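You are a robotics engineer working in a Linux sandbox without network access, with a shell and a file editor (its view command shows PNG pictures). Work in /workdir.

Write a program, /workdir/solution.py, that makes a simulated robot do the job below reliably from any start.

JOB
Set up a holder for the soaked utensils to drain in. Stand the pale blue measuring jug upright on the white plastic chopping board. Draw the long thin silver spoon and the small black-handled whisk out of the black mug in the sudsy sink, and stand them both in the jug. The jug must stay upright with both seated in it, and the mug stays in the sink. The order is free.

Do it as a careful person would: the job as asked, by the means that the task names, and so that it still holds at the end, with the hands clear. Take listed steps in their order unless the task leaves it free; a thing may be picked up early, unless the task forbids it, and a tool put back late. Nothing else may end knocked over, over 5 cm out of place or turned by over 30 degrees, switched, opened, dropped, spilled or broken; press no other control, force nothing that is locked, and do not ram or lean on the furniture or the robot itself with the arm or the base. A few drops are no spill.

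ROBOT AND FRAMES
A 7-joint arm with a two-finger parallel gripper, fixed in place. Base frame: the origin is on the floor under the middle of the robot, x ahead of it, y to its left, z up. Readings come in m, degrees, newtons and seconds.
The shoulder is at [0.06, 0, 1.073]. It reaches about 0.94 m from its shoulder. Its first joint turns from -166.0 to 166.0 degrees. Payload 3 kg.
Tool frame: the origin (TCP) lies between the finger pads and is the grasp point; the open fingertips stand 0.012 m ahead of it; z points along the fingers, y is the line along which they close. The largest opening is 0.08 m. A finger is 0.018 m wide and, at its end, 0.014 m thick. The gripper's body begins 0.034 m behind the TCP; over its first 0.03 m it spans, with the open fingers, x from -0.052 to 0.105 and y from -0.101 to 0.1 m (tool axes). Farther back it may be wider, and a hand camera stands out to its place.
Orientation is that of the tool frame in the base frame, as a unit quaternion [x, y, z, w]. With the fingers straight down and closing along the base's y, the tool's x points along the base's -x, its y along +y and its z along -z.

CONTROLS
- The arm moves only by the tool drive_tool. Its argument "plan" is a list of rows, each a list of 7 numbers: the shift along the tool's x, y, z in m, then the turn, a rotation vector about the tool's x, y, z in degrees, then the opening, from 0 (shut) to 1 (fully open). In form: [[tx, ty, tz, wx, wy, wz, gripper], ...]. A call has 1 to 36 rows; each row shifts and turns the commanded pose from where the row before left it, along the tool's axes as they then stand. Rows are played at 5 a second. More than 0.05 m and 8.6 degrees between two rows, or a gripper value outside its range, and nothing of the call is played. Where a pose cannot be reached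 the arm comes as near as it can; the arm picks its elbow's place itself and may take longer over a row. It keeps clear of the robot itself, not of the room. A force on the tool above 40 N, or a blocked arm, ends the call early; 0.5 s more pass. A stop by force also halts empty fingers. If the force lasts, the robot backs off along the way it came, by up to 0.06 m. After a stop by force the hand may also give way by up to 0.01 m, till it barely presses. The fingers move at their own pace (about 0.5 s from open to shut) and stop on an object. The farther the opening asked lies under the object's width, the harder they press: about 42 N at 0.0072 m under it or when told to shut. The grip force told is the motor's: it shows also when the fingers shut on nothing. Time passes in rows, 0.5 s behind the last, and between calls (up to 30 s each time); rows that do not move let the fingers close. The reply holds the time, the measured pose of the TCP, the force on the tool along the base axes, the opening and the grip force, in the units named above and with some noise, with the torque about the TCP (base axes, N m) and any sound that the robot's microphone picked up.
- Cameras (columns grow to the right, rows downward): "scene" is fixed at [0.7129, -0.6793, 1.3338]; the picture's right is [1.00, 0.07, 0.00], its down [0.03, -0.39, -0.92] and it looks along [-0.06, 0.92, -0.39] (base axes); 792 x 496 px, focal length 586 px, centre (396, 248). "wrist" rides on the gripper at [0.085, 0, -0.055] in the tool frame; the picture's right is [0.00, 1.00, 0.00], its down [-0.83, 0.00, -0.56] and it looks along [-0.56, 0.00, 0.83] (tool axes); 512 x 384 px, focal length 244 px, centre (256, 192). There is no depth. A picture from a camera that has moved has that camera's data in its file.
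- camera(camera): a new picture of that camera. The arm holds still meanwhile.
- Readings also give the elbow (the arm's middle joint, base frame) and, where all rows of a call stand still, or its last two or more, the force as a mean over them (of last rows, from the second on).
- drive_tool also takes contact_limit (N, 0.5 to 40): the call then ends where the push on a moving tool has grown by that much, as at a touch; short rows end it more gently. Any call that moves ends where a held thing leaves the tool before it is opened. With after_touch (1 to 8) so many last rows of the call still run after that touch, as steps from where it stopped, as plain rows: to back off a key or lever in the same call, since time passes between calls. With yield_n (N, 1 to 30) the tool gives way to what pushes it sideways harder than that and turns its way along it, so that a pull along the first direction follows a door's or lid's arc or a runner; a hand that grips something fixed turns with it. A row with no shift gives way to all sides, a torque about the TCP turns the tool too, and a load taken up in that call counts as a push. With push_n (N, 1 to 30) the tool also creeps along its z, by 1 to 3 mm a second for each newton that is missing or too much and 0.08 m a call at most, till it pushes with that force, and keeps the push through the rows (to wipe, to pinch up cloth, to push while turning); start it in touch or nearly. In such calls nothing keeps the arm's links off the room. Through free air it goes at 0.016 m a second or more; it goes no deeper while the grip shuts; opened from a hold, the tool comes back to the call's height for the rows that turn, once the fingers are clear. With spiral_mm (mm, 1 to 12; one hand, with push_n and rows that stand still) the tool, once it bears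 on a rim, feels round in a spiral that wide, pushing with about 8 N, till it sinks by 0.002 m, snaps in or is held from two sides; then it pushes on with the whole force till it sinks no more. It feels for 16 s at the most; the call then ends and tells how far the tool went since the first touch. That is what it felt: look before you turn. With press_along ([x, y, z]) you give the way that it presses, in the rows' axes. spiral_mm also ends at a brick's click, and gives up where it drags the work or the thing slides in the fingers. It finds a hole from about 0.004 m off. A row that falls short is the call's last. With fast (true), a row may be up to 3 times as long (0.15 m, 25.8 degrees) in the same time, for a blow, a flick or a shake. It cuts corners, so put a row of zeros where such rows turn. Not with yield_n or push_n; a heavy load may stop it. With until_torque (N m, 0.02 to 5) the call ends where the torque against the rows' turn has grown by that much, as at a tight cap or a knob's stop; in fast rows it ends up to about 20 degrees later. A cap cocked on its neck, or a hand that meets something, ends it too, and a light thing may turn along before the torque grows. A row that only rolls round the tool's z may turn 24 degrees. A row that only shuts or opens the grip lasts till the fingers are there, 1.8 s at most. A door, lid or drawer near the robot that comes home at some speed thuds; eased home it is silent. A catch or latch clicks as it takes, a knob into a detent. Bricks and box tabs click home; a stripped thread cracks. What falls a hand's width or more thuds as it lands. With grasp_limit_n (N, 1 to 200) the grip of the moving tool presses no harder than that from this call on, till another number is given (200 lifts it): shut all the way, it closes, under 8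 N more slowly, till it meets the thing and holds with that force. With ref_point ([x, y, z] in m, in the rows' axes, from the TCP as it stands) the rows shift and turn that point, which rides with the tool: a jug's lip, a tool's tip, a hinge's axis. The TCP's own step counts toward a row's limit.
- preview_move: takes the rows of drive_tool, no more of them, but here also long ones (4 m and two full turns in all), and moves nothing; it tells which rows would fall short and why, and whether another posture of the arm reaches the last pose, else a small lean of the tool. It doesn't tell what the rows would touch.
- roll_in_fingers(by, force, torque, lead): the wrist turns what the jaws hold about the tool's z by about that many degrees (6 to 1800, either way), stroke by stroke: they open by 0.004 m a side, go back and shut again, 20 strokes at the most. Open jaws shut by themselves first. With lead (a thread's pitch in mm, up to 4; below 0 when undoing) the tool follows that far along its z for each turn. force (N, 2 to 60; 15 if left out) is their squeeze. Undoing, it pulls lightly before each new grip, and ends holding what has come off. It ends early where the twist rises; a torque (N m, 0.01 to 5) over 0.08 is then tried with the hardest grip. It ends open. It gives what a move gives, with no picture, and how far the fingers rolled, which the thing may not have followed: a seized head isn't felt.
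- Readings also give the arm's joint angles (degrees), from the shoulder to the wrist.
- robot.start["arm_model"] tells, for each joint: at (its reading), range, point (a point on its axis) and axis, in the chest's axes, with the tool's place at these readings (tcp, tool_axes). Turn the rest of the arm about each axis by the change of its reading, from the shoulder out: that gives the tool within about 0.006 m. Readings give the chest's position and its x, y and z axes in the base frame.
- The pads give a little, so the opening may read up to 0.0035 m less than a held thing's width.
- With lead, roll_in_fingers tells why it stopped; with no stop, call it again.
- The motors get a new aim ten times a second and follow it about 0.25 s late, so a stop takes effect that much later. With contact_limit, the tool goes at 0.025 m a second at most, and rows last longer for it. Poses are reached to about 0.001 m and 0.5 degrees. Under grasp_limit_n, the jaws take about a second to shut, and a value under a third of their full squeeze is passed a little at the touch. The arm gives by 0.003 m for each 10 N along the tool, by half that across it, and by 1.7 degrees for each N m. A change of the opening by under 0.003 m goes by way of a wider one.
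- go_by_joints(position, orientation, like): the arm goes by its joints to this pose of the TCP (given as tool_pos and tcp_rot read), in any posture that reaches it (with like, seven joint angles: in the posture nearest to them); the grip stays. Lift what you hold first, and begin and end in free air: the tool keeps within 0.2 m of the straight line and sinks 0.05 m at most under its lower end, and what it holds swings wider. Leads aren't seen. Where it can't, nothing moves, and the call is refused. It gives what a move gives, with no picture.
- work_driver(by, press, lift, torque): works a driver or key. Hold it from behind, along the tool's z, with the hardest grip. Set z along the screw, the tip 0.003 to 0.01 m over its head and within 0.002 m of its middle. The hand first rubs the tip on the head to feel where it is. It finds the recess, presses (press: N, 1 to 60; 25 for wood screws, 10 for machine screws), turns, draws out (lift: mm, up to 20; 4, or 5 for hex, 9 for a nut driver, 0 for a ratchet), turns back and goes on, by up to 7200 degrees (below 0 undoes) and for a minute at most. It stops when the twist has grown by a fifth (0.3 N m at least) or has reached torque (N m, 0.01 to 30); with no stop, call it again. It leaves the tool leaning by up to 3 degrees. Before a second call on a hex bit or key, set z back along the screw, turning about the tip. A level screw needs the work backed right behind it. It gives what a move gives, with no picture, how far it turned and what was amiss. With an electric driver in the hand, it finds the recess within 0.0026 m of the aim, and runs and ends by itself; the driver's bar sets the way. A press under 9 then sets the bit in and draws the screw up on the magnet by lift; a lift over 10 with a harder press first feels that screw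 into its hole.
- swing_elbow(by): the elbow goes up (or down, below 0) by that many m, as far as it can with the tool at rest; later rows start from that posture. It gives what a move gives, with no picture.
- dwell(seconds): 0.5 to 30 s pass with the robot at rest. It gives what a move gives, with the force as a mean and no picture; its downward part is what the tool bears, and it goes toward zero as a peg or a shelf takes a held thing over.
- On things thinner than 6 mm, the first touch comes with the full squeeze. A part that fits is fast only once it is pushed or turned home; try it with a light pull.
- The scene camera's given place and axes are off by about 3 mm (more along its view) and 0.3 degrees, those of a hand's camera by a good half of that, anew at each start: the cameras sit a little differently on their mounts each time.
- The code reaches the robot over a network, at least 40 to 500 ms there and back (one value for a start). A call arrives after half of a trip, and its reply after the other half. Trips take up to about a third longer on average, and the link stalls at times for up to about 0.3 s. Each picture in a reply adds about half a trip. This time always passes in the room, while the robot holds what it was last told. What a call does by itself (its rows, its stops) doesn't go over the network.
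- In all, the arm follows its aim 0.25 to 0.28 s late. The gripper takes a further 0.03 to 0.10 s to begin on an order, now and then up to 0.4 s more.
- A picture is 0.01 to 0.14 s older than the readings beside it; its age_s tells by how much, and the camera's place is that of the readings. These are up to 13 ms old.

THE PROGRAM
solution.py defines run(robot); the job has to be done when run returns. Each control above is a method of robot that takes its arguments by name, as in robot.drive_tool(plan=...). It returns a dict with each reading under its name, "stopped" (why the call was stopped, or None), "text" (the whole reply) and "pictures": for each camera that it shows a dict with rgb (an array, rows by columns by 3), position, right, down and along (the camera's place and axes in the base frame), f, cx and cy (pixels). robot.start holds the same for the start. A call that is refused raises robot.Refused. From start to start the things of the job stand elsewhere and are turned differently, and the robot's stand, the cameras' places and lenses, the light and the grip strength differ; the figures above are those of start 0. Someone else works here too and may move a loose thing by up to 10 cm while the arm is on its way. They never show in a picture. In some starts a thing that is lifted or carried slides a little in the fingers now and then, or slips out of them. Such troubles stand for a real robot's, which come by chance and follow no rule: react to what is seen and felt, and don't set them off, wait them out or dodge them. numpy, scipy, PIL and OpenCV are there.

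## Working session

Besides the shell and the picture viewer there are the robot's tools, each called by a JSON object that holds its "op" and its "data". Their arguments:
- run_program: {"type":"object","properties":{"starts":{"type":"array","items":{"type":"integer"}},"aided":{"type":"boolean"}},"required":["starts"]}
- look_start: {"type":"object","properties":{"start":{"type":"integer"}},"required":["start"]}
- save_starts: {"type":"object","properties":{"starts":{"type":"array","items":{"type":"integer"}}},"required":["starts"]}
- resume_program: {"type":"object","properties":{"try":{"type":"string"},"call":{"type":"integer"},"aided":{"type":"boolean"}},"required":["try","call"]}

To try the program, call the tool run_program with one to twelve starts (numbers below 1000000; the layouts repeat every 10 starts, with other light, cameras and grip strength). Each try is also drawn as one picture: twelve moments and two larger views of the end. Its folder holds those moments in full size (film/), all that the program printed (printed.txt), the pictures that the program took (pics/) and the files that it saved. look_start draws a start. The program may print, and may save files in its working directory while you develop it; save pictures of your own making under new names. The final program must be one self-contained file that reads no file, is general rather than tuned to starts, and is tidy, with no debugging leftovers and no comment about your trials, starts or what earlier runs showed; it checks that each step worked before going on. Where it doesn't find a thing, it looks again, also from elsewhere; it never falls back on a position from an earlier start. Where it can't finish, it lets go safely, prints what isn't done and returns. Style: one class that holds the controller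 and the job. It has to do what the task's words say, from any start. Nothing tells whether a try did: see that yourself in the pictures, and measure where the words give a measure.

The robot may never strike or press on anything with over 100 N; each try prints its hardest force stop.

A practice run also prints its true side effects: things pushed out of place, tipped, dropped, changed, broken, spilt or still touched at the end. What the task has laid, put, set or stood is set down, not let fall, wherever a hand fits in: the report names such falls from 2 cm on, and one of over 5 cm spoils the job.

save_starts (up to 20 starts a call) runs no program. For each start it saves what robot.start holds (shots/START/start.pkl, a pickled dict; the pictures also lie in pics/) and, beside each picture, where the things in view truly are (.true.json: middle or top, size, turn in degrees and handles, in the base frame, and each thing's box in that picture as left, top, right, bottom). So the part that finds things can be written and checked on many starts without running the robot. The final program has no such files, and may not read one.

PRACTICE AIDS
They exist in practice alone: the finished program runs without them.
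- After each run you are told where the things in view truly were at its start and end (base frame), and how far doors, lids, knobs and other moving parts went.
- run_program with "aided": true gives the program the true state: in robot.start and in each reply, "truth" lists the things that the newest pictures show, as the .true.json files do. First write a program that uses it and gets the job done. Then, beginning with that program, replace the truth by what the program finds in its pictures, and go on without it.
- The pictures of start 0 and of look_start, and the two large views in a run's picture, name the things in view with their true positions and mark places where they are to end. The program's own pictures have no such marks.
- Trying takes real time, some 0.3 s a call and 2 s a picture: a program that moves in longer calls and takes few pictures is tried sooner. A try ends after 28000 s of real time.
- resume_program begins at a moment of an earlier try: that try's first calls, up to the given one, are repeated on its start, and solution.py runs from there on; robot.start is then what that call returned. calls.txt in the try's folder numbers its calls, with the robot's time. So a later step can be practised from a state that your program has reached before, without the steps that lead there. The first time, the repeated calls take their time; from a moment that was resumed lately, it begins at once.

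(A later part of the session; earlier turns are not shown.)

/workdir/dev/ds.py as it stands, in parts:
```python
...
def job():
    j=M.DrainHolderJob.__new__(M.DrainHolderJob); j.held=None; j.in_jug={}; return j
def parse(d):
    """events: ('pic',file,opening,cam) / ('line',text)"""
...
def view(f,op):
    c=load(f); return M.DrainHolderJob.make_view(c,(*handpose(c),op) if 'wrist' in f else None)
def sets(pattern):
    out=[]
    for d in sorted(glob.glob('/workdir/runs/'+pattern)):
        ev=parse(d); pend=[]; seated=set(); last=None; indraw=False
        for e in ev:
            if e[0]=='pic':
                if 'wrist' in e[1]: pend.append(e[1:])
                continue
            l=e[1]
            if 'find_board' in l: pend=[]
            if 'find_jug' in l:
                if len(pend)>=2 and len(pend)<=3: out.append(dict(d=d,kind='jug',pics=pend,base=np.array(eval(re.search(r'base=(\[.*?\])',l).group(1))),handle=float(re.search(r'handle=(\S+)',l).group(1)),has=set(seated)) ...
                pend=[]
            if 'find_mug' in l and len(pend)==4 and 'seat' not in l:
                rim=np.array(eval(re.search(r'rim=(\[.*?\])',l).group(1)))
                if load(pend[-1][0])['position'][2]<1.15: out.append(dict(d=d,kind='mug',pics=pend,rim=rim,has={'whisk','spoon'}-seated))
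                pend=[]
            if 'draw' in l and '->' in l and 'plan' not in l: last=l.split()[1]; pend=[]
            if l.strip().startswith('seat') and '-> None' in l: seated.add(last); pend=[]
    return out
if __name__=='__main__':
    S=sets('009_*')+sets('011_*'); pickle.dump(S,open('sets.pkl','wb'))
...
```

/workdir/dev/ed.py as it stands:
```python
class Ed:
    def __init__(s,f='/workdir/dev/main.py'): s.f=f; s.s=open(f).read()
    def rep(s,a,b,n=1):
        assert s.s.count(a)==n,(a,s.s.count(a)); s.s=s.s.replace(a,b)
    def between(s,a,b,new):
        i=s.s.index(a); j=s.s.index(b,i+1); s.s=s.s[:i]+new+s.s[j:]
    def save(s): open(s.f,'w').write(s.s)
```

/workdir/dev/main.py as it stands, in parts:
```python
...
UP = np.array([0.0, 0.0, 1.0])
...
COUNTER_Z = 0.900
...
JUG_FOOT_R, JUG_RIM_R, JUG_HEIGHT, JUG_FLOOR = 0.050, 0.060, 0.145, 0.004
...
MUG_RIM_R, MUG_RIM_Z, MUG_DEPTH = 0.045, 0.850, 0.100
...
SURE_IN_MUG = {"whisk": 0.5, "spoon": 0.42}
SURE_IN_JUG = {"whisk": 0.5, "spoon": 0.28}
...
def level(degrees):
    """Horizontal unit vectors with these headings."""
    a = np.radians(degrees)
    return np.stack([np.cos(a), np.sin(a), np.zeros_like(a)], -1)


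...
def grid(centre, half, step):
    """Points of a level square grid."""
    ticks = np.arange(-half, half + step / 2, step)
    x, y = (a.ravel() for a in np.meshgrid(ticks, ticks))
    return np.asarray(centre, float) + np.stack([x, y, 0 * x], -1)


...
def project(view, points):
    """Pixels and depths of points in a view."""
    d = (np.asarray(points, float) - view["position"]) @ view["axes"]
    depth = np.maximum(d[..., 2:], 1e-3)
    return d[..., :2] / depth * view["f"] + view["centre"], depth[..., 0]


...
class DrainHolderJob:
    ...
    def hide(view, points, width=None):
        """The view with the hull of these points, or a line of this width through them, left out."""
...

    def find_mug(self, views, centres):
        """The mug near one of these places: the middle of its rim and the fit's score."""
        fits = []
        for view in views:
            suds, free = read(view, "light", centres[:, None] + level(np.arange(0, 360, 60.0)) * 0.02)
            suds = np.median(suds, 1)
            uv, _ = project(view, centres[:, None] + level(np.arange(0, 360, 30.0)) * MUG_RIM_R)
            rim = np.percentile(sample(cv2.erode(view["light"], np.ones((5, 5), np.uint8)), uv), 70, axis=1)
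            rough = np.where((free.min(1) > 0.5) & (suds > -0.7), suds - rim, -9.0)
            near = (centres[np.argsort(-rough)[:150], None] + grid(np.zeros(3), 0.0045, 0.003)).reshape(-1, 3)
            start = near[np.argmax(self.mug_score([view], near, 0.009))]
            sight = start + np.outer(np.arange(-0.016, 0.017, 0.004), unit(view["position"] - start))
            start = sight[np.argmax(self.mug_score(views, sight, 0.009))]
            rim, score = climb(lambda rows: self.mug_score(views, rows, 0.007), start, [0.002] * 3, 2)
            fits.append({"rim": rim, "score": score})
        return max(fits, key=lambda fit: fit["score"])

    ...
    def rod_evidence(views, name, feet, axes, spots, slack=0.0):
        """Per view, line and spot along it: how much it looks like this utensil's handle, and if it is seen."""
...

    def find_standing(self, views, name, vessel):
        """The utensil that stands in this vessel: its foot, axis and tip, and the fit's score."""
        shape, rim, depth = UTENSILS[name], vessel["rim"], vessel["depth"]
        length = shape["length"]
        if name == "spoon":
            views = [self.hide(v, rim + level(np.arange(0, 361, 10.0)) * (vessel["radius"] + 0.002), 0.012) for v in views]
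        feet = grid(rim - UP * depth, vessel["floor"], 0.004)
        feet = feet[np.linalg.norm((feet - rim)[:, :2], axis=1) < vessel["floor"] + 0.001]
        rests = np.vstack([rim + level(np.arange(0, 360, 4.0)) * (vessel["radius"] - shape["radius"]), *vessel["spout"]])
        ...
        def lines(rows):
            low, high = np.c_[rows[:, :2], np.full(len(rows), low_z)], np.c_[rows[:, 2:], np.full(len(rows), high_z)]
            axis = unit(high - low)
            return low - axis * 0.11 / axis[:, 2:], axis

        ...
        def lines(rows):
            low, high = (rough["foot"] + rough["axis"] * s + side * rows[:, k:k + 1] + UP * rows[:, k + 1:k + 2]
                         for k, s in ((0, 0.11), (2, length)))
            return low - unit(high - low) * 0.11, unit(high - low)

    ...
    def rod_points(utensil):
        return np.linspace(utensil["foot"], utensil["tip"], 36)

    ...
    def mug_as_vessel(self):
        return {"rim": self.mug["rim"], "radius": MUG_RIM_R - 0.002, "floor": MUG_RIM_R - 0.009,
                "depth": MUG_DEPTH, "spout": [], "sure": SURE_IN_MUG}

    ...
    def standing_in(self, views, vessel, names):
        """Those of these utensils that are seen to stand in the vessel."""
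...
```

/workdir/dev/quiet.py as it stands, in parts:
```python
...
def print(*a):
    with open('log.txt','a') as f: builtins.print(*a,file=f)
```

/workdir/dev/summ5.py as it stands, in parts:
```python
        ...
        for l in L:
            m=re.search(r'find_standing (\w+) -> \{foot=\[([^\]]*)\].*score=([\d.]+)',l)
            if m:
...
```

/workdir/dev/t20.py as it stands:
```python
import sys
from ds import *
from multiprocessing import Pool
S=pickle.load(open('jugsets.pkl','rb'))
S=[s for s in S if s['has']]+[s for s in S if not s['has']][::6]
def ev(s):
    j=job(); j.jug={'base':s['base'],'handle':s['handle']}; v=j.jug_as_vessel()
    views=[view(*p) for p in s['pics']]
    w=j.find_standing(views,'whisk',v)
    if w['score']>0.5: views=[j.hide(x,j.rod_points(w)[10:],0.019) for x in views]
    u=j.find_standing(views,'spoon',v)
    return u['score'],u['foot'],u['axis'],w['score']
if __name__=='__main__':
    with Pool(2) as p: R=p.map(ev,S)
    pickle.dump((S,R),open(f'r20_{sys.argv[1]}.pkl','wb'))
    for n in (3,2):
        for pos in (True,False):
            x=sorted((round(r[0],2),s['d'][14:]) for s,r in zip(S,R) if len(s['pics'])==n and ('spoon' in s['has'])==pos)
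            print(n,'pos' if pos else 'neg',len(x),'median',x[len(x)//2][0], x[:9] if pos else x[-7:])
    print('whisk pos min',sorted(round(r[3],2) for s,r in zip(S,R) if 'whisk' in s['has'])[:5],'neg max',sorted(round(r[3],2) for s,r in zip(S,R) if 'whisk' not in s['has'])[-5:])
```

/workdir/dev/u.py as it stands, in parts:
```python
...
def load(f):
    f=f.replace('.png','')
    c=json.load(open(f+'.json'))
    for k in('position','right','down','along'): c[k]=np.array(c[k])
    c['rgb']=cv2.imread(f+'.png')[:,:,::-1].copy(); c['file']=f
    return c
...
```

View /workdir/dev/m1.png

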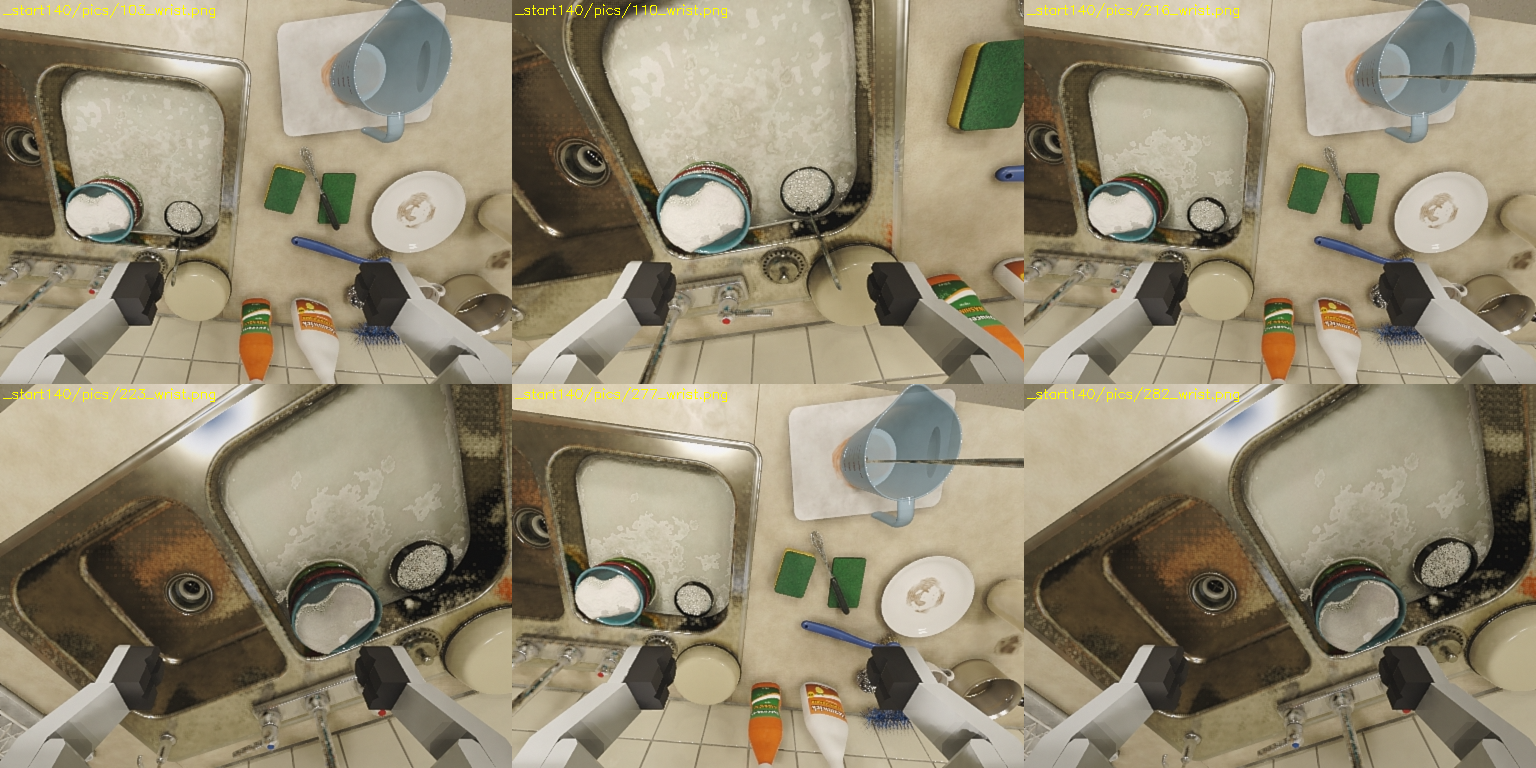

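```bash
cd /workdir/dev && grep -E "find_standing whisk" ../runs/036_start140/log.txt | cut -c1-200; grep -n "fallen" t*.py | head -5; cp main.py main_v6.py; python3 - <<'EOF'
from ed import Ed
e=Ed()
e.rep('''        feet = grid(rim - UP * depth, vessel["floor"], 0.004)
        feet = feet[np.linalg.norm((feet - rim)[:, :2], axis=1) < vessel["floor"] + 0.001]
        rests = np.vstack([rim + level(np.arange(0, 360, 4.0)) * (vessel["radius"] - shape["radius"]), *vessel["spout"]])
''','''        feet = disc(rim - UP * depth, vessel["floor"], max(vessel["floor"] / 8, 0.004))
        rests = np.vstack([rim + level(np.arange(0, 360, 4.0)) * (vessel["radius"] - shape["radius"]), *vessel["rests"]])
''')
e.rep('''            rest = foot + axis * depth / axis[:, 2:]
            beyond = np.linalg.norm((rest - rim)[:, :2], axis=1) + shape["radius"] - vessel["radius"]
            for spot in vessel["spout"]:
                beyond = np.minimum(beyond, np.linalg.norm(rest - spot, axis=1) - 0.004)
''','''            beyond = np.linalg.norm((foot + axis * depth / axis[:, 2:] - rim)[:, :2], axis=1) + shape["radius"] - vessel["widest"]
''')
e.rep('''def hand_axes(''','''def disc(centre, radius, step):
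    """Those points of a level grid that lie in a circle."""
    points = grid(centre, radius, step)
    return points[np.linalg.norm(points - centre, axis=1) < radius + step / 4]


def hand_axes(''')
e.between('    def mug_as_vessel(self):','    def standing_in(','''    def mug_as_vessel(self):
        return {"rim": self.mug["rim"], "radius": MUG_RIM_R - 0.002, "widest": MUG_RIM_R - 0.002, "floor": MUG_RIM_R - 0.009,
                "depth": MUG_DEPTH, "rests": [], "sure": SURE_IN_MUG}

    def sink_as_vessel(self):
        """The mug and the sink round it, where a fallen utensil may lean on the wall."""
        rests = disc(np.r_[self.mug["rim"][:2], COUNTER_Z + 0.01], 0.14, 0.004)
        return dict(self.mug_as_vessel(), widest=0.14, floor=0.11, rests=rests)

    def jug_as_vessel(self):
        rim = self.jug["base"] + UP * JUG_HEIGHT
        spout = [rim - level(self.jug["handle"] + a) * r for a in (-9, -3, 3, 9) for r in (JUG_RIM_R, JUG_RIM_R + 0.005)]
        return {"rim": rim, "radius": JUG_RIM_R - 0.002, "widest": JUG_RIM_R + 0.01, "floor": JUG_FOOT_R - 0.006,
                "depth": JUG_HEIGHT - JUG_FLOOR, "rests": spout, "sure": SURE_IN_JUG}

''')
e.save()
EOF
cat > t22.py <<'EOF'
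from ds import *
import time
from multiprocessing import Pool
def mugsets(d):
    ev=parse(d); pics=[]; out=[]; rim=None; new=False
    for e in ev:
        if e[0]=='pic': pics.append(e[1:]); new=True
        elif 'find_mug' in e[1]: rim=np.array(eval(re.search(r'rim=(\[.*?\])',e[1]).group(1))); n=(0 if len(pics)==0 else 0); mugat=len(pics); 
        elif 'find_standing' in e[1] and float(re.search(r'foot=\[([^\]]*)',e[1])[1].split(',')[2])<0.8 and new:
            k=1
            while load(pics[-k][0])['position'][2]<1.12: k+=1
            out.append((d,pics[-k:],rim,e[1][:16+6]+e[1][e[1].index('score'):][:12])); new=False
    return out
def ev(s):
    d,pics,rim,l=s; j=job(); j.mug={'rim':rim}; views=[view(*p) for p in pics]; t=time.process_time(); r=''
    for v in (j.mug_as_vessel(),j.sink_as_vessel()):
        vs=views; r+='\n     '
        for name in ('whisk','spoon'):
            u=j.find_standing(vs,name,v); r+=f" {name} {u['score']:.2f} foot {np.round(u['foot']-rim,3)} tip {np.round(u['tip']-rim,3)}"
            if name=='whisk' and u['score']>0.5: vs=[j.hide(x,j.rod_points(u)[10:],0.019) for x in vs]
    return f"{d[14:]} {len(pics)} {l} [{time.process_time()-t:.0f}s]"+r
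if __name__=='__main__':
    S=mugsets('/workdir/runs/036_start143')[:4]+mugsets('/workdir/runs/036_start140')+mugsets('/workdir/runs/011_start44')[1:3]
    with Pool(2) as p:
        for r in p.map(ev,S): print(r)
EOF
export OMP_NUM_THREADS=1 OPENBLAS_NUM_THREADS=1; python3 t22.py
```

```text
  find_standing whisk -> {foot=[0.853, -0.0689, 0.7497] axis=[0.0581, -0.5121, 0.857] tip=[0.865, -0.1739, 0.9254] score=0.8556} [0.4s]
  find_standing whisk -> {foot=[0.5207, 0.2155, 0.913] axis=[0.0537, -0.138, 0.989] tip=[0.5317, 0.1872, 1.1158] score=0.1118} [0.4s]
  find_standing whisk -> {foot=[0.5603, 0.1992, 0.9076] axis=[-0.1176, 0.0901, 0.989] tip=[0.5362, 0.2177, 1.1103] score=0.1248} [0.4s]
  find_standing whisk -> {foot=[0.4939, 0.2199, 0.9188] axis=[0.2044, -0.1951, 0.9593] tip=[0.5358, 0.1799, 1.1155] score=0.05048} [0.3s]
  find_standing whisk -> {foot=[0.8585, -0.0618, 0.7434] axis=[0.0606, 0.0246, 0.9979] tip=[0.8709, -0.0568, 0.948] score=0.358} [0.3s]
  find_standing whisk -> {foot=[0.899, -0.1374, 0.7447] axis=[-0.095, 0.5137, 0.8527] tip=[0.8795, -0.0321, 0.9195] score=0.4105} [0.3s]
  find_standing whisk -> {foot=[0.5236, 0.2197, 0.913] axis=[0.0459, -0.1557, 0.9867] tip=[0.533, 0.1877, 1.1153] score=0.1121} [0.4s]
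  find_standing whisk -> {foot=[0.5635, 0.2049, 0.9086] axis=[-0.133, 0.0593, 0.9893] tip=[0.5362, 0.2171, 1.1114] score=0.1232} [0.3s]
  find_standing whisk -> {foot=[0.5022, 0.238, 0.9206] axis=[0.1805, -0.2889, 0.9402] tip=[0.5392, 0.1787, 1.1134] score=0.05201} [0.4s]
  find_standing whisk -> {foot=[0.8886, -0.076, 0.7442] axis=[-0.1607, 0.1369, 0.9775] tip=[0.8557, -0.0479, 0.9446] score=0.3566} [0.4s]
  find_standing whisk -> {foot=[0.5226, 0.2237, 0.913] axis=[0.0484, -0.1828, 0.982] tip=[0.5325, 0.1862, 1.1143] score=0.1087} [0.4s]
  find_standing whisk -> {foot=[0.5616, 0.2026, 0.9081] axis=[-0.1253, 0.0747, 0.9893] tip=[0.5359, 0.2179, 1.1109] score=0.1221} [0.4s]
  find_standing whisk -> {foot=[0.5109, 0.2329, 0.9217] axis=[0.1076, -0.2745, 0.9556] tip=[0.533, 0.1767, 1.1176] score=0.05098} [0.4s]
  find_standing whisk -> {foot=[0.8968, -0.0773, 0.7403] axis=[-0.164, 0.1077, 0.9806] tip=[0.8631, -0.0552, 0.9413] score=0.4035} [0.4s]
  find_standing whisk -> {foot=[0.9046, -0.14, 0.7469] axis=[-0.1425, 0.5101, 0.8482] tip=[0.8754, -0.0355, 0.9208] score=0.5008} [0.3s]
  find_standing whisk -> {foot=[0.4985, 0.2085, 0.913] axis=[0.1797, -0.1058, 0.978] tip=[0.5354, 0.1868, 1.1135] score=0.1098} [0.4s]
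  find_standing whisk -> {foot=[0.5649, 0.2096, 0.9081] axis=[-0.1434, 0.0362, 0.989] tip=[0.5355, 0.217, 1.1108] score=0.1244} [0.4s]
  find_standing whisk -> {foot=[0.5006, 0.2259, 0.9207] axis=[0.1654, -0.2347, 0.9579] tip=[0.5345, 0.1778, 1.1171] score=0.05057} [0.3s]
  find_standing whisk -> {foot=[0.8886, -0.0759, 0.7369] axis=[-0.1152, 0.1044, 0.9878] tip=[0.865, -0.0545, 0.9395] score=0.4115} [0.3s]
  find_standing whisk -> {foot=[0.899, -0.1379, 0.7444] axis=[-0.0975, 0.5031, 0.8587] tip=[0.879, -0.0348, 0.9205] score=0.4847} [0.3s]
  find_standing whisk -> {foot=[0.5186, 0.213, 0.913] axis=[0.0603, -0.1236, 0.9905] tip=[0.531, 0.1876, 1.1161] score=0.1081} [0.4s]
  find_standing whisk -> {foot=[0.5713, 0.2144, 0.9091] axis=[-0.1782, 0.0131, 0.9839] tip=[0.5348, 0.217, 1.1108] score=0.1213} [0.3s]
  find_standing whisk -> {foot=[0.4999, 0.2324, 0.9193] axis=[0.198, -0.2498, 0.9478] tip=[0.5405, 0.1812, 1.1136] score=0.05154} [0.3s]
t12.py:16:            if 'find_fallen' in l:
t13.py:7:    t=time.time(); r=j.find_fallen(A,B,n,middle); t=time.time()-t
t13.py:8:    r0=j.find_fallen(B,A,n,middle)
036_start143 4   find_standing whisk score=0.9004 [20s]
      whisk 0.90 foot [-0.001  0.016 -0.099] tip [ 0.001 -0.078  0.083] spoon 0.64 foot [ 0.002 -0.014 -0.099] tip [0.09  0.013 0.136]
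      whisk 0.91 foot [ 0.009  0.011 -0.1  ] tip [-0.002 -0.078  0.085] spoon 0.67 foot [ 0.02  -0.008 -0.101] tip [0.086 0.012 0.141]
036_start143 4   find_standing spoon score=0.7236 [18s]
      whisk 0.39 foot [-0.009 -0.014 -0.102] tip [0.068 0.02  0.085] spoon 0.72 foot [ 0.004 -0.015 -0.098] tip [0.088 0.014 0.138]
      whisk 0.64 foot [ 0.135  0.025 -0.092] tip [0.012 0.004 0.07 ] spoon 0.61 foot [ 0.022 -0.012 -0.101] tip [0.084 0.014 0.141]
036_start143 4   find_standing spoon score=0.3166 [19s]
      whisk 0.43 foot [ 0.061 -0.007 -0.092] tip [-0.006  0.05   0.093] spoon 0.31 foot [ 0.007 -0.033 -0.09 ] tip [ 0.054 -0.03   0.157]
      whisk 0.60 foot [ 0.11  -0.023 -0.092] tip [-0.005 -0.023  0.078] spoon 0.55 foot [ 0.088 -0.07  -0.094] tip [-0.015 -0.129  0.128]
036_start143 3   find_standing spoon score=0.3161 [14s]
      whisk 0.41 foot [ 0.047  0.023 -0.098] tip [-0.013  0.039  0.098] spoon 0.35 foot [-0.002 -0.049 -0.109] tip [ 0.064 -0.004  0.13 ]
      whisk 0.66 foot [ 0.102  0.05  -0.092] tip [-0.015  0.014  0.072] spoon 0.73 foot [-0.009 -0.095 -0.107] tip [0.082 0.006 0.105]
036_start140 4   find_standing whisk score=0.8556 [19s]
      whisk 0.86 foot [-0.005  0.025 -0.099] tip [ 0.007 -0.081  0.076] spoon 0.66 foot [ 0.001 -0.015 -0.097] tip [0.093 0.015 0.135]
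      whisk 0.87 foot [ 0.007  0.013 -0.1  ] tip [ 0.003 -0.081  0.083] spoon 0.71 foot [ 0.025 -0.012 -0.101] tip [0.088 0.015 0.142]
036_start140 4   find_standing whisk score=0.358} [21s]
      whisk 0.36 foot [ 0.013 -0.025 -0.106] tip [0.021 0.07  0.076] spoon 0.69 foot [ 0.006 -0.012 -0.097] tip [0.09  0.014 0.14 ]
      whisk 0.59 foot [ 0.132  0.055 -0.094] tip [-0.019  0.089  0.041] spoon 0.74 foot [ 0.017 -0.017 -0.098] tip [0.089 0.016 0.141]
036_start140 3   find_standing whisk score=0.4105 [14s]
      whisk 0.41 foot [ 0.037 -0.041 -0.103] tip [0.024 0.061 0.074] spoon 0.65 foot [ 0.002 -0.013 -0.097] tip [0.094 0.013 0.136]
      whisk 0.68 foot [ 0.13   0.052 -0.092] tip [0.004 0.04  0.069] spoon 0.71 foot [ 0.025 -0.019 -0.1  ] tip [0.091 0.016 0.14 ]
036_start140 4   find_standing whisk score=0.3566 [21s]
      whisk 0.36 foot [ 0.027 -0.021 -0.105] tip [0.011 0.066 0.08 ] spoon 0.69 foot [ 0.002 -0.011 -0.098] tip [0.093 0.012 0.136]
      whisk 0.59 foot [ 0.13   0.053 -0.094] tip [-0.021  0.088  0.04 ] spoon 0.77 foot [ 0.02  -0.01  -0.101] tip [0.09  0.013 0.14 ]
036_start140 4   find_standing whisk score=0.4035 [20s]
      whisk 0.41 foot [ 0.036  0.017 -0.106] tip [0.004 0.039 0.095] spoon 0.21 foot [ 0.007 -0.015 -0.095] tip [-0.1   -0.012  0.133]
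      whisk 0.59 foot [ 0.125  0.037 -0.095] tip [-0.019  0.093  0.04 ] spoon 0.58 foot [-0.075 -0.049 -0.105] tip [ 0.063 -0.141  0.084]
036_start140 3   find_standing whisk score=0.5008 [15s]
      whisk 0.50 foot [ 0.044 -0.052 -0.103] tip [0.024 0.058 0.069] spoon 0.28 foot [ 0.009 -0.019 -0.104] tip [-0.096  0.031  0.12 ]
      whisk 0.64 foot [ 0.126 -0.    -0.102] tip [-0.009  0.056  0.041] spoon 0.61 foot [-0.009 -0.027 -0.096] tip [-0.099  0.033  0.132]
036_start140 4   find_standing whisk score=0.4115 [19s]
      whisk 0.42 foot [ 0.035  0.015 -0.106] tip [0.004 0.042 0.095] spoon 0.21 foot [ 0.01  -0.016 -0.099] tip [-0.1   -0.012  0.128]
      whisk 0.55 foot [ 0.074 -0.083 -0.1  ] tip [0.06  0.079 0.025] spoon 0.55 foot [-0.074 -0.045 -0.105] tip [ 0.065 -0.141  0.082]
036_start140 3   find_standing whisk score=0.4847 [15s]
      whisk 0.49 foot [ 0.042 -0.048 -0.103] tip [0.025 0.057 0.072] spoon 0.27 foot [-0.024  0.005 -0.109] tip [ 0.099 -0.032  0.108]
      whisk 0.70 foot [ 0.111  0.03  -0.102] tip [-0.018  0.047  0.056] spoon 0.57 foot [-0.004 -0.025 -0.103] tip [-0.097  0.028  0.125]
011_start44 4   find_standing spoon score=0.447} [18s]
      whisk 0.38 foot [ 0.035 -0.055 -0.105] tip [0.028 0.06  0.064] spoon 0.68 foot [ 0.01  -0.012 -0.098] tip [0.083 0.014 0.142]
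      whisk 0.60 foot [ 0.132  0.015 -0.092] tip [ 0.013 -0.004  0.074] spoon 0.62 foot [ 0.032 -0.002 -0.102] tip [0.081 0.013 0.145]
011_start44 4   find_standing spoon score=0.116} [18s]
      whisk 0.43 foot [ 0.048 -0.035 -0.104] tip [0.015 0.059 0.075] spoon 0.25 foot [ 0.006  0.037 -0.096] tip [ 0.003 -0.12   0.101]
      whisk 0.55 foot [ 0.107  0.096 -0.104] tip [ 0.055 -0.033  0.047] spoon 0.56 foot [ 0.1   -0.07  -0.102] tip [-0.016 -0.116  0.116]
```

```bash
cd /workdir/dev && python3 - <<'EOF'
from ed import Ed
e=Ed()
e.rep('''        """How well all views agree that the handle runs along each of these lines."""
        fit, free = self.rod_evidence(views, name, feet, axes, spots, slack)
''','''        """How well all views agree that the handle runs along each of these lines, less what earlier views showed there."""
        fit, free = self.rod_evidence(views, name, feet, axes, spots, slack)
        if "earlier" in views[0]:
            old, _ = self.rod_evidence([view["earlier"] for view in views], name, feet, axes, spots, slack)
            fit = fit * np.clip(1 - 1.5 * old, 0, 1)
''')
e.save()
EOF
cat > t23.py <<'EOF'
from t22 import *
def ev(a):
    (d,pics,rim,l),old,name,label=a; j=job(); j.mug={'rim':rim}; t=time.process_time()
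    views=[dict(view(*p),earlier=view(*q)) for p,q in zip(pics,old[1])]
    u=j.find_standing(views,name,j.sink_as_vessel())
    return f"{d[14:]} {label} {name} {u['score']:.2f} foot {np.round(u['foot']-rim,3)} tip {np.round(u['tip']-rim,3)} [{time.process_time()-t:.0f}s]"
if __name__=='__main__':
    A,B,C=([s for s in mugsets('/workdir/runs/'+d) if len(s[1])==4] for d in ('036_start143','036_start140','011_start44'))
    T=[(a,A[1],'spoon','pos') for a in A[2:]]+[(b,B[0],'whisk','neg') for b in B[1:]]+[(b,B[2],'spoon','neg') for b in B[3:]]+[(c,C[1],'spoon','neg') for c in C[2:4]]+[(C[1],C[0],'whisk','neg'),(A[1],A[0],'whisk','neg')]
    with Pool(2) as p:
        for r in p.map(ev,T): print(r)
EOF
export OMP_NUM_THREADS=1 OPENBLAS_NUM_THREADS=1; python3 t23.py; cat ../runs/0{28,33,34,35}_*/log.txt | grep "find_standing whisk" | python3 -c "
import sys,re
print(sorted(float(re.search(r'score=([\d.]+)',l)[1]) for l in sys.stdin if float(re.search(r'foot=\[([^\]]*)',l)[1].split(',')[2])<0.8)[:8])"
```

```text
036_start143 pos spoon 0.62 foot [-0.024 -0.098 -0.106] tip [0.083 0.004 0.099] [20s]
036_start143 pos spoon 0.61 foot [-0.022 -0.095 -0.106] tip [0.083 0.003 0.102] [19s]
036_start143 pos spoon 0.60 foot [-0.022 -0.094 -0.105] tip [0.084 0.004 0.102] [19s]
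036_start140 neg whisk 0.37 foot [ 0.11  -0.032 -0.092] tip [0.001 0.026 0.071] [13s]
036_start140 neg whisk 0.37 foot [ 0.107 -0.012 -0.093] tip [-0.013  0.053  0.061] [13s]
036_start140 neg whisk 0.61 foot [ 0.136 -0.012 -0.094] tip [-0.009  0.065  0.028] [14s]
036_start140 neg whisk 0.62 foot [ 0.138 -0.006 -0.095] tip [-0.009  0.064  0.03 ] [13s]
036_start140 neg spoon 0.40 foot [ 0.125 -0.027 -0.092] tip [-0.025 -0.003  0.109] [20s]
036_start140 neg spoon 0.50 foot [ 0.13  -0.024 -0.092] tip [-0.024 -0.     0.106] [20s]
011_start44 neg spoon 0.34 foot [ 0.106 -0.005 -0.092] tip [-0.02  -0.091  0.108] [19s]
011_start44 neg spoon 0.36 foot [ 0.119 -0.009 -0.092] tip [-0.017 -0.095  0.102] [20s]
011_start44 neg whisk 0.55 foot [ 0.151  0.029 -0.093] tip [0.008 0.041 0.053] [12s]
036_start143 neg whisk 0.52 foot [ 0.131  0.018 -0.093] tip [ 0.021 -0.056  0.063] [12s]
[0.8435, 0.8474, 0.8512, 0.8527, 0.8529, 0.8546, 0.8574, 0.8584]
```

```bash
cd /workdir/dev && python3 - <<'EOF'
from ed import Ed
e=Ed()
e.rep('''            beyond = np.linalg.norm((foot + axis * depth / axis[:, 2:] - rim)[:, :2], axis=1) + shape["radius"] - vessel["widest"]
''','''            at_floor, at_rim = (np.linalg.norm((foot + axis * z / axis[:, 2:] - rim)[:, :2], axis=1) for z in (0.0, depth))
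            beyond = np.maximum(at_floor - 0.008 - vessel["floor"], at_rim + shape["radius"] - vessel["widest"])
''')
e.rep('widest=0.14, floor=0.11, rests=rests)','widest=0.14, floor=0.10, rests=rests)')
e.rep('''np.r_[self.mug["rim"][:2], COUNTER_Z + 0.01], 0.14, 0.004)''','''np.r_[self.mug["rim"][:2], COUNTER_Z + 0.01], 0.13, 0.005)''')
e.save()
EOF
export OMP_NUM_THREADS=1 OPENBLAS_NUM_THREADS=1; python3 t23.py; python3 t20.py foot; sed -i 's/for v in (j.mug_as_vessel(),j.sink_as_vessel())/for v in (j.mug_as_vessel(),)/' t22.py; python3 t22.py | grep -v "^0"
```

```text
036_start143 pos spoon 0.62 foot [-0.024 -0.096 -0.104] tip [0.083 0.004 0.1  ] [10s]
036_start143 pos spoon 0.61 foot [-0.021 -0.095 -0.106] tip [0.083 0.003 0.102] [10s]
036_start143 pos spoon 0.60 foot [-0.028 -0.096 -0.102] tip [0.083 0.003 0.101] [10s]
036_start140 neg whisk 0.35 foot [ 0.099 -0.014 -0.096] tip [-0.006  0.057  0.065] [7s]
036_start140 neg whisk 0.35 foot [ 0.096 -0.013 -0.096] tip [-0.011  0.055  0.065] [8s]
036_start140 neg whisk 0.41 foot [ 0.102  0.007 -0.093] tip [-0.027  0.071  0.052] [8s]
036_start140 neg whisk 0.44 foot [ 0.1    0.014 -0.093] tip [-0.031  0.072  0.054] [8s]
036_start140 neg spoon 0.34 foot [ 0.03  -0.104 -0.103] tip [-0.118 -0.08   0.099] [11s]
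036_start140 neg spoon 0.38 foot [ 0.105 -0.025 -0.101] tip [-0.024 -0.001  0.114] [11s]
011_start44 neg spoon 0.29 foot [ 0.096  0.032 -0.092] tip [-0.02  -0.074  0.105] [11s]
011_start44 neg spoon 0.28 foot [ 0.098  0.029 -0.092] tip [-0.013 -0.094  0.098] [11s]
011_start44 neg whisk 0.30 foot [ 0.1    0.022 -0.092] tip [-0.008 -0.017  0.077] [8s]
036_start143 neg whisk 0.34 foot [ 0.102  0.001 -0.092] tip [-0.014  0.038  0.073] [8s]
3 pos 61 median 0.53 [(0.32, '028_start1199'), (0.35, '033_start63'), (0.38, '009_start15'), (0.39, '034_start101'), (0.4, '033_start61'), (0.4, '033_start65'), (0.4, '033_start74'), (0.4, '034_start102'), (0.45, '009_start11')]
3 neg 95 median 0.22 [(0.25, '033_start99'), (0.25, '034_start100'), (0.26, '009_start13'), (0.26, '028_start53'), (0.27, '011_start43'), (0.27, '034_start105'), (0.3, '034_start118')]
2 pos 13 median 0.35 [(0.32, '009_start14'), (0.33, '011_start44'), (0.33, '011_start44'), (0.33, '033_start99'), (0.34, '011_start44'), (0.34, '011_start44'), (0.35, '011_start48'), (0.53, '011_start44'), (0.54, '011_start44')]
2 neg 6 median 0.47 [(0.26, '034_start104'), (0.29, '034_start104'), (0.36, '011_start40'), (0.47, '009_start19'), (0.47, '009_start19'), (0.48, '009_start19')]
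whisk pos min [0.62, 0.65, 0.68, 0.7, 0.7] neg max [0.13, 0.16, 0.17, 0.17, 0.32]
      whisk 0.90 foot [-0.001  0.016 -0.099] tip [ 0.001 -0.078  0.083] spoon 0.64 foot [ 0.002 -0.014 -0.099] tip [0.09  0.013 0.136]
      whisk 0.39 foot [-0.009 -0.014 -0.102] tip [0.068 0.02  0.085] spoon 0.72 foot [ 0.004 -0.015 -0.098] tip [0.088 0.014 0.138]
      whisk 0.41 foot [ 0.044 -0.006 -0.103] tip [0.002 0.056 0.088] spoon 0.31 foot [ 0.007 -0.033 -0.09 ] tip [ 0.054 -0.03   0.157]
      whisk 0.40 foot [ 0.041  0.014 -0.097] tip [-0.009  0.046  0.1  ] spoon 0.34 foot [ 0.009 -0.038 -0.091] tip [ 0.066 -0.005  0.152]
      whisk 0.86 foot [-0.005  0.025 -0.099] tip [ 0.007 -0.081  0.076] spoon 0.66 foot [ 0.001 -0.015 -0.097] tip [0.093 0.015 0.135]
      whisk 0.36 foot [ 0.013 -0.025 -0.106] tip [0.021 0.07  0.076] spoon 0.69 foot [ 0.006 -0.012 -0.097] tip [0.09  0.014 0.14 ]
      whisk 0.39 foot [ 0.039 -0.022 -0.105] tip [0.018 0.056 0.084] spoon 0.65 foot [ 0.002 -0.013 -0.097] tip [0.094 0.013 0.136]
      whisk 0.36 foot [ 0.027 -0.021 -0.105] tip [0.011 0.066 0.08 ] spoon 0.69 foot [ 0.002 -0.011 -0.098] tip [0.093 0.012 0.136]
      whisk 0.41 foot [ 0.036  0.017 -0.106] tip [0.004 0.039 0.095] spoon 0.21 foot [ 0.007 -0.015 -0.095] tip [-0.1   -0.012  0.133]
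      whisk 0.46 foot [ 0.035 -0.03  -0.107] tip [0.025 0.055 0.079] spoon 0.28 foot [ 0.009 -0.019 -0.104] tip [-0.096  0.031  0.12 ]
      whisk 0.42 foot [ 0.035  0.015 -0.106] tip [0.004 0.042 0.095] spoon 0.21 foot [ 0.01  -0.016 -0.099] tip [-0.1   -0.012  0.128]
      whisk 0.44 foot [ 0.03  -0.036 -0.107] tip [0.029 0.057 0.076] spoon 0.27 foot [-0.024  0.005 -0.109] tip [ 0.099 -0.032  0.108]
      whisk 0.36 foot [ 0.043 -0.01  -0.103] tip [0.006 0.044 0.091] spoon 0.68 foot [ 0.01  -0.012 -0.098] tip [0.083 0.014 0.142]
      whisk 0.40 foot [ 0.038 -0.025 -0.105] tip [0.012 0.048 0.084] spoon 0.25 foot [ 0.006  0.037 -0.096] tip [ 0.003 -0.12   0.101]
```

```bash
cd /workdir/dev && python3 - <<'EOF'
from ed import Ed
e=Ed()
e.rep('''            at_floor, at_rim = (np.linalg.norm((foot + axis * z / axis[:, 2:] - rim)[:, :2], axis=1) for z in (0.0, depth))
            beyond = np.maximum(at_floor - 0.008 - vessel["floor"], at_rim + shape["radius"] - vessel["widest"])
''','''            rest = foot + axis * depth / axis[:, 2:]
            beyond = np.minimum(np.linalg.norm(rest - rim, axis=1) + shape["radius"] - vessel["radius"],
                                np.linalg.norm(rest[:, None] - rests, axis=2).min(1) - 0.002)
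            beyond = np.maximum(beyond, np.linalg.norm((foot - rim)[:, :2], axis=1) - vessel["floor"] - 0.008)
''')
e.between('    def mug_as_vessel(self):','    def standing_in(','''    def mug_as_vessel(self):
        return {"rim": self.mug["rim"], "radius": MUG_RIM_R - 0.002, "floor": MUG_RIM_R - 0.009,
                "depth": MUG_DEPTH, "rests": [], "sure": SURE_IN_MUG}

    def sink_as_vessel(self):
        """The sink round the mug, where a fallen utensil may lean on anything."""
        rim = np.r_[self.mug["rim"][:2], COUNTER_Z + 0.01]
        return {"rim": rim, "radius": 0.13, "floor": 0.10, "depth": rim[2] - self.mug["rim"][2] + MUG_DEPTH,
                "rests": disc(rim, 0.125, 0.005), "sure": SURE_IN_SINK}

    def jug_as_vessel(self):
        rim = self.jug["base"] + UP * JUG_HEIGHT
        spout = [rim - level(self.jug["handle"] + a) * (JUG_RIM_R + d) for a in range(-10, 11, 4) for d in (-0.002, 0.002, 0.006)]
        return {"rim": rim, "radius": JUG_RIM_R - 0.002, "floor": JUG_FOOT_R - 0.006,
                "depth": JUG_HEIGHT - JUG_FLOOR, "rests": spout, "sure": SURE_IN_JUG}

''')
e.rep('''SURE_IN_MUG = {"whisk": 0.5, "spoon": 0.42}
''','''SURE_IN_MUG = {"whisk": 0.6, "spoon": 0.42}
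SURE_IN_SINK = {"whisk": 0.6, "spoon": 0.45}
''')
e.save()
EOF
export OMP_NUM_THREADS=1 OPENBLAS_NUM_THREADS=1; python3 t23.py; python3 t20.py foot; python3 t22.py | grep -v "^0" | head -5
```

```text
036_start143 pos spoon 0.61 foot [-0.025 -0.097 -0.107] tip [0.081 0.003 0.098] [11s]
036_start143 pos spoon 0.61 foot [-0.031 -0.096 -0.106] tip [0.083 0.002 0.096] [11s]
036_start143 pos spoon 0.60 foot [-0.033 -0.094 -0.106] tip [0.082 0.    0.097] [12s]
036_start140 neg whisk 0.35 foot [ 0.099 -0.014 -0.096] tip [-0.006  0.057  0.065] [7s]
036_start140 neg whisk 0.35 foot [ 0.096 -0.013 -0.096] tip [-0.011  0.055  0.065] [7s]
036_start140 neg whisk 0.41 foot [ 0.102  0.007 -0.093] tip [-0.027  0.071  0.052] [7s]
036_start140 neg whisk 0.44 foot [ 0.1    0.014 -0.093] tip [-0.031  0.072  0.054] [7s]
036_start140 neg spoon 0.44 foot [ 0.01  -0.05  -0.093] tip [-0.103 -0.008  0.129] [11s]
036_start140 neg spoon 0.45 foot [ 0.012 -0.049 -0.097] tip [-0.1   -0.008  0.124] [11s]
011_start44 neg spoon 0.40 foot [ 0.098  0.028 -0.092] tip [-0.019 -0.075  0.105] [9s]
011_start44 neg spoon 0.36 foot [-0.003 -0.054 -0.092] tip [-0.104  0.038  0.121] [11s]
011_start44 neg whisk 0.30 foot [ 0.1    0.022 -0.092] tip [-0.008 -0.017  0.077] [6s]
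036_start143 neg whisk 0.34 foot [ 0.102  0.001 -0.092] tip [-0.014  0.038  0.073] [7s]
3 pos 61 median 0.53 [(0.32, '028_start1199'), (0.34, '033_start65'), (0.35, '033_start61'), (0.35, '033_start63'), (0.38, '034_start102'), (0.39, '009_start15'), (0.39, '034_start101'), (0.4, '033_start74'), (0.43, '009_start11')]
3 neg 95 median 0.17 [(0.2, '028_start52'), (0.2, '033_start99'), (0.21, '033_start66'), (0.21, '034_start101'), (0.22, '028_start39'), (0.22, '034_start106'), (0.23, '034_start109')]
2 pos 13 median 0.35 [(0.31, '009_start14'), (0.32, '011_start44'), (0.33, '011_start44'), (0.33, '033_start99'), (0.34, '011_start44'), (0.34, '011_start44'), (0.35, '011_start48'), (0.53, '011_start44'), (0.54, '011_start44')]
2 neg 6 median 0.33 [(0.24, '034_start104'), (0.25, '009_start19'), (0.25, '034_start104'), (0.33, '009_start19'), (0.34, '009_start19'), (0.36, '011_start40')]
whisk pos min [0.62, 0.65, 0.68, 0.7, 0.7] neg max [0.13, 0.14, 0.15, 0.15, 0.25]
      whisk 0.91 foot [ 0.008  0.012 -0.1  ] tip [-0.001 -0.078  0.084] spoon 0.65 foot [ 0.008 -0.013 -0.1  ] tip [0.088 0.013 0.138]
      whisk 0.39 foot [-0.009 -0.014 -0.102] tip [0.068 0.02  0.085] spoon 0.72 foot [ 0.004 -0.015 -0.098] tip [0.088 0.014 0.138]
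      whisk 0.41 foot [ 0.044 -0.004 -0.102] tip [0.001 0.056 0.089] spoon 0.33 foot [ 0.006 -0.037 -0.1  ] tip [ 0.054 -0.028  0.147]
      whisk 0.40 foot [ 0.041  0.014 -0.097] tip [-0.009  0.046  0.1  ] spoon 0.42 foot [ 0.005 -0.026 -0.105] tip [-0.1   -0.003  0.123]
      whisk 0.86 foot [-0.002  0.02  -0.1  ] tip [ 0.006 -0.081  0.079] spoon 0.68 foot [ 0.007 -0.016 -0.098] tip [0.09  0.016 0.138]
```

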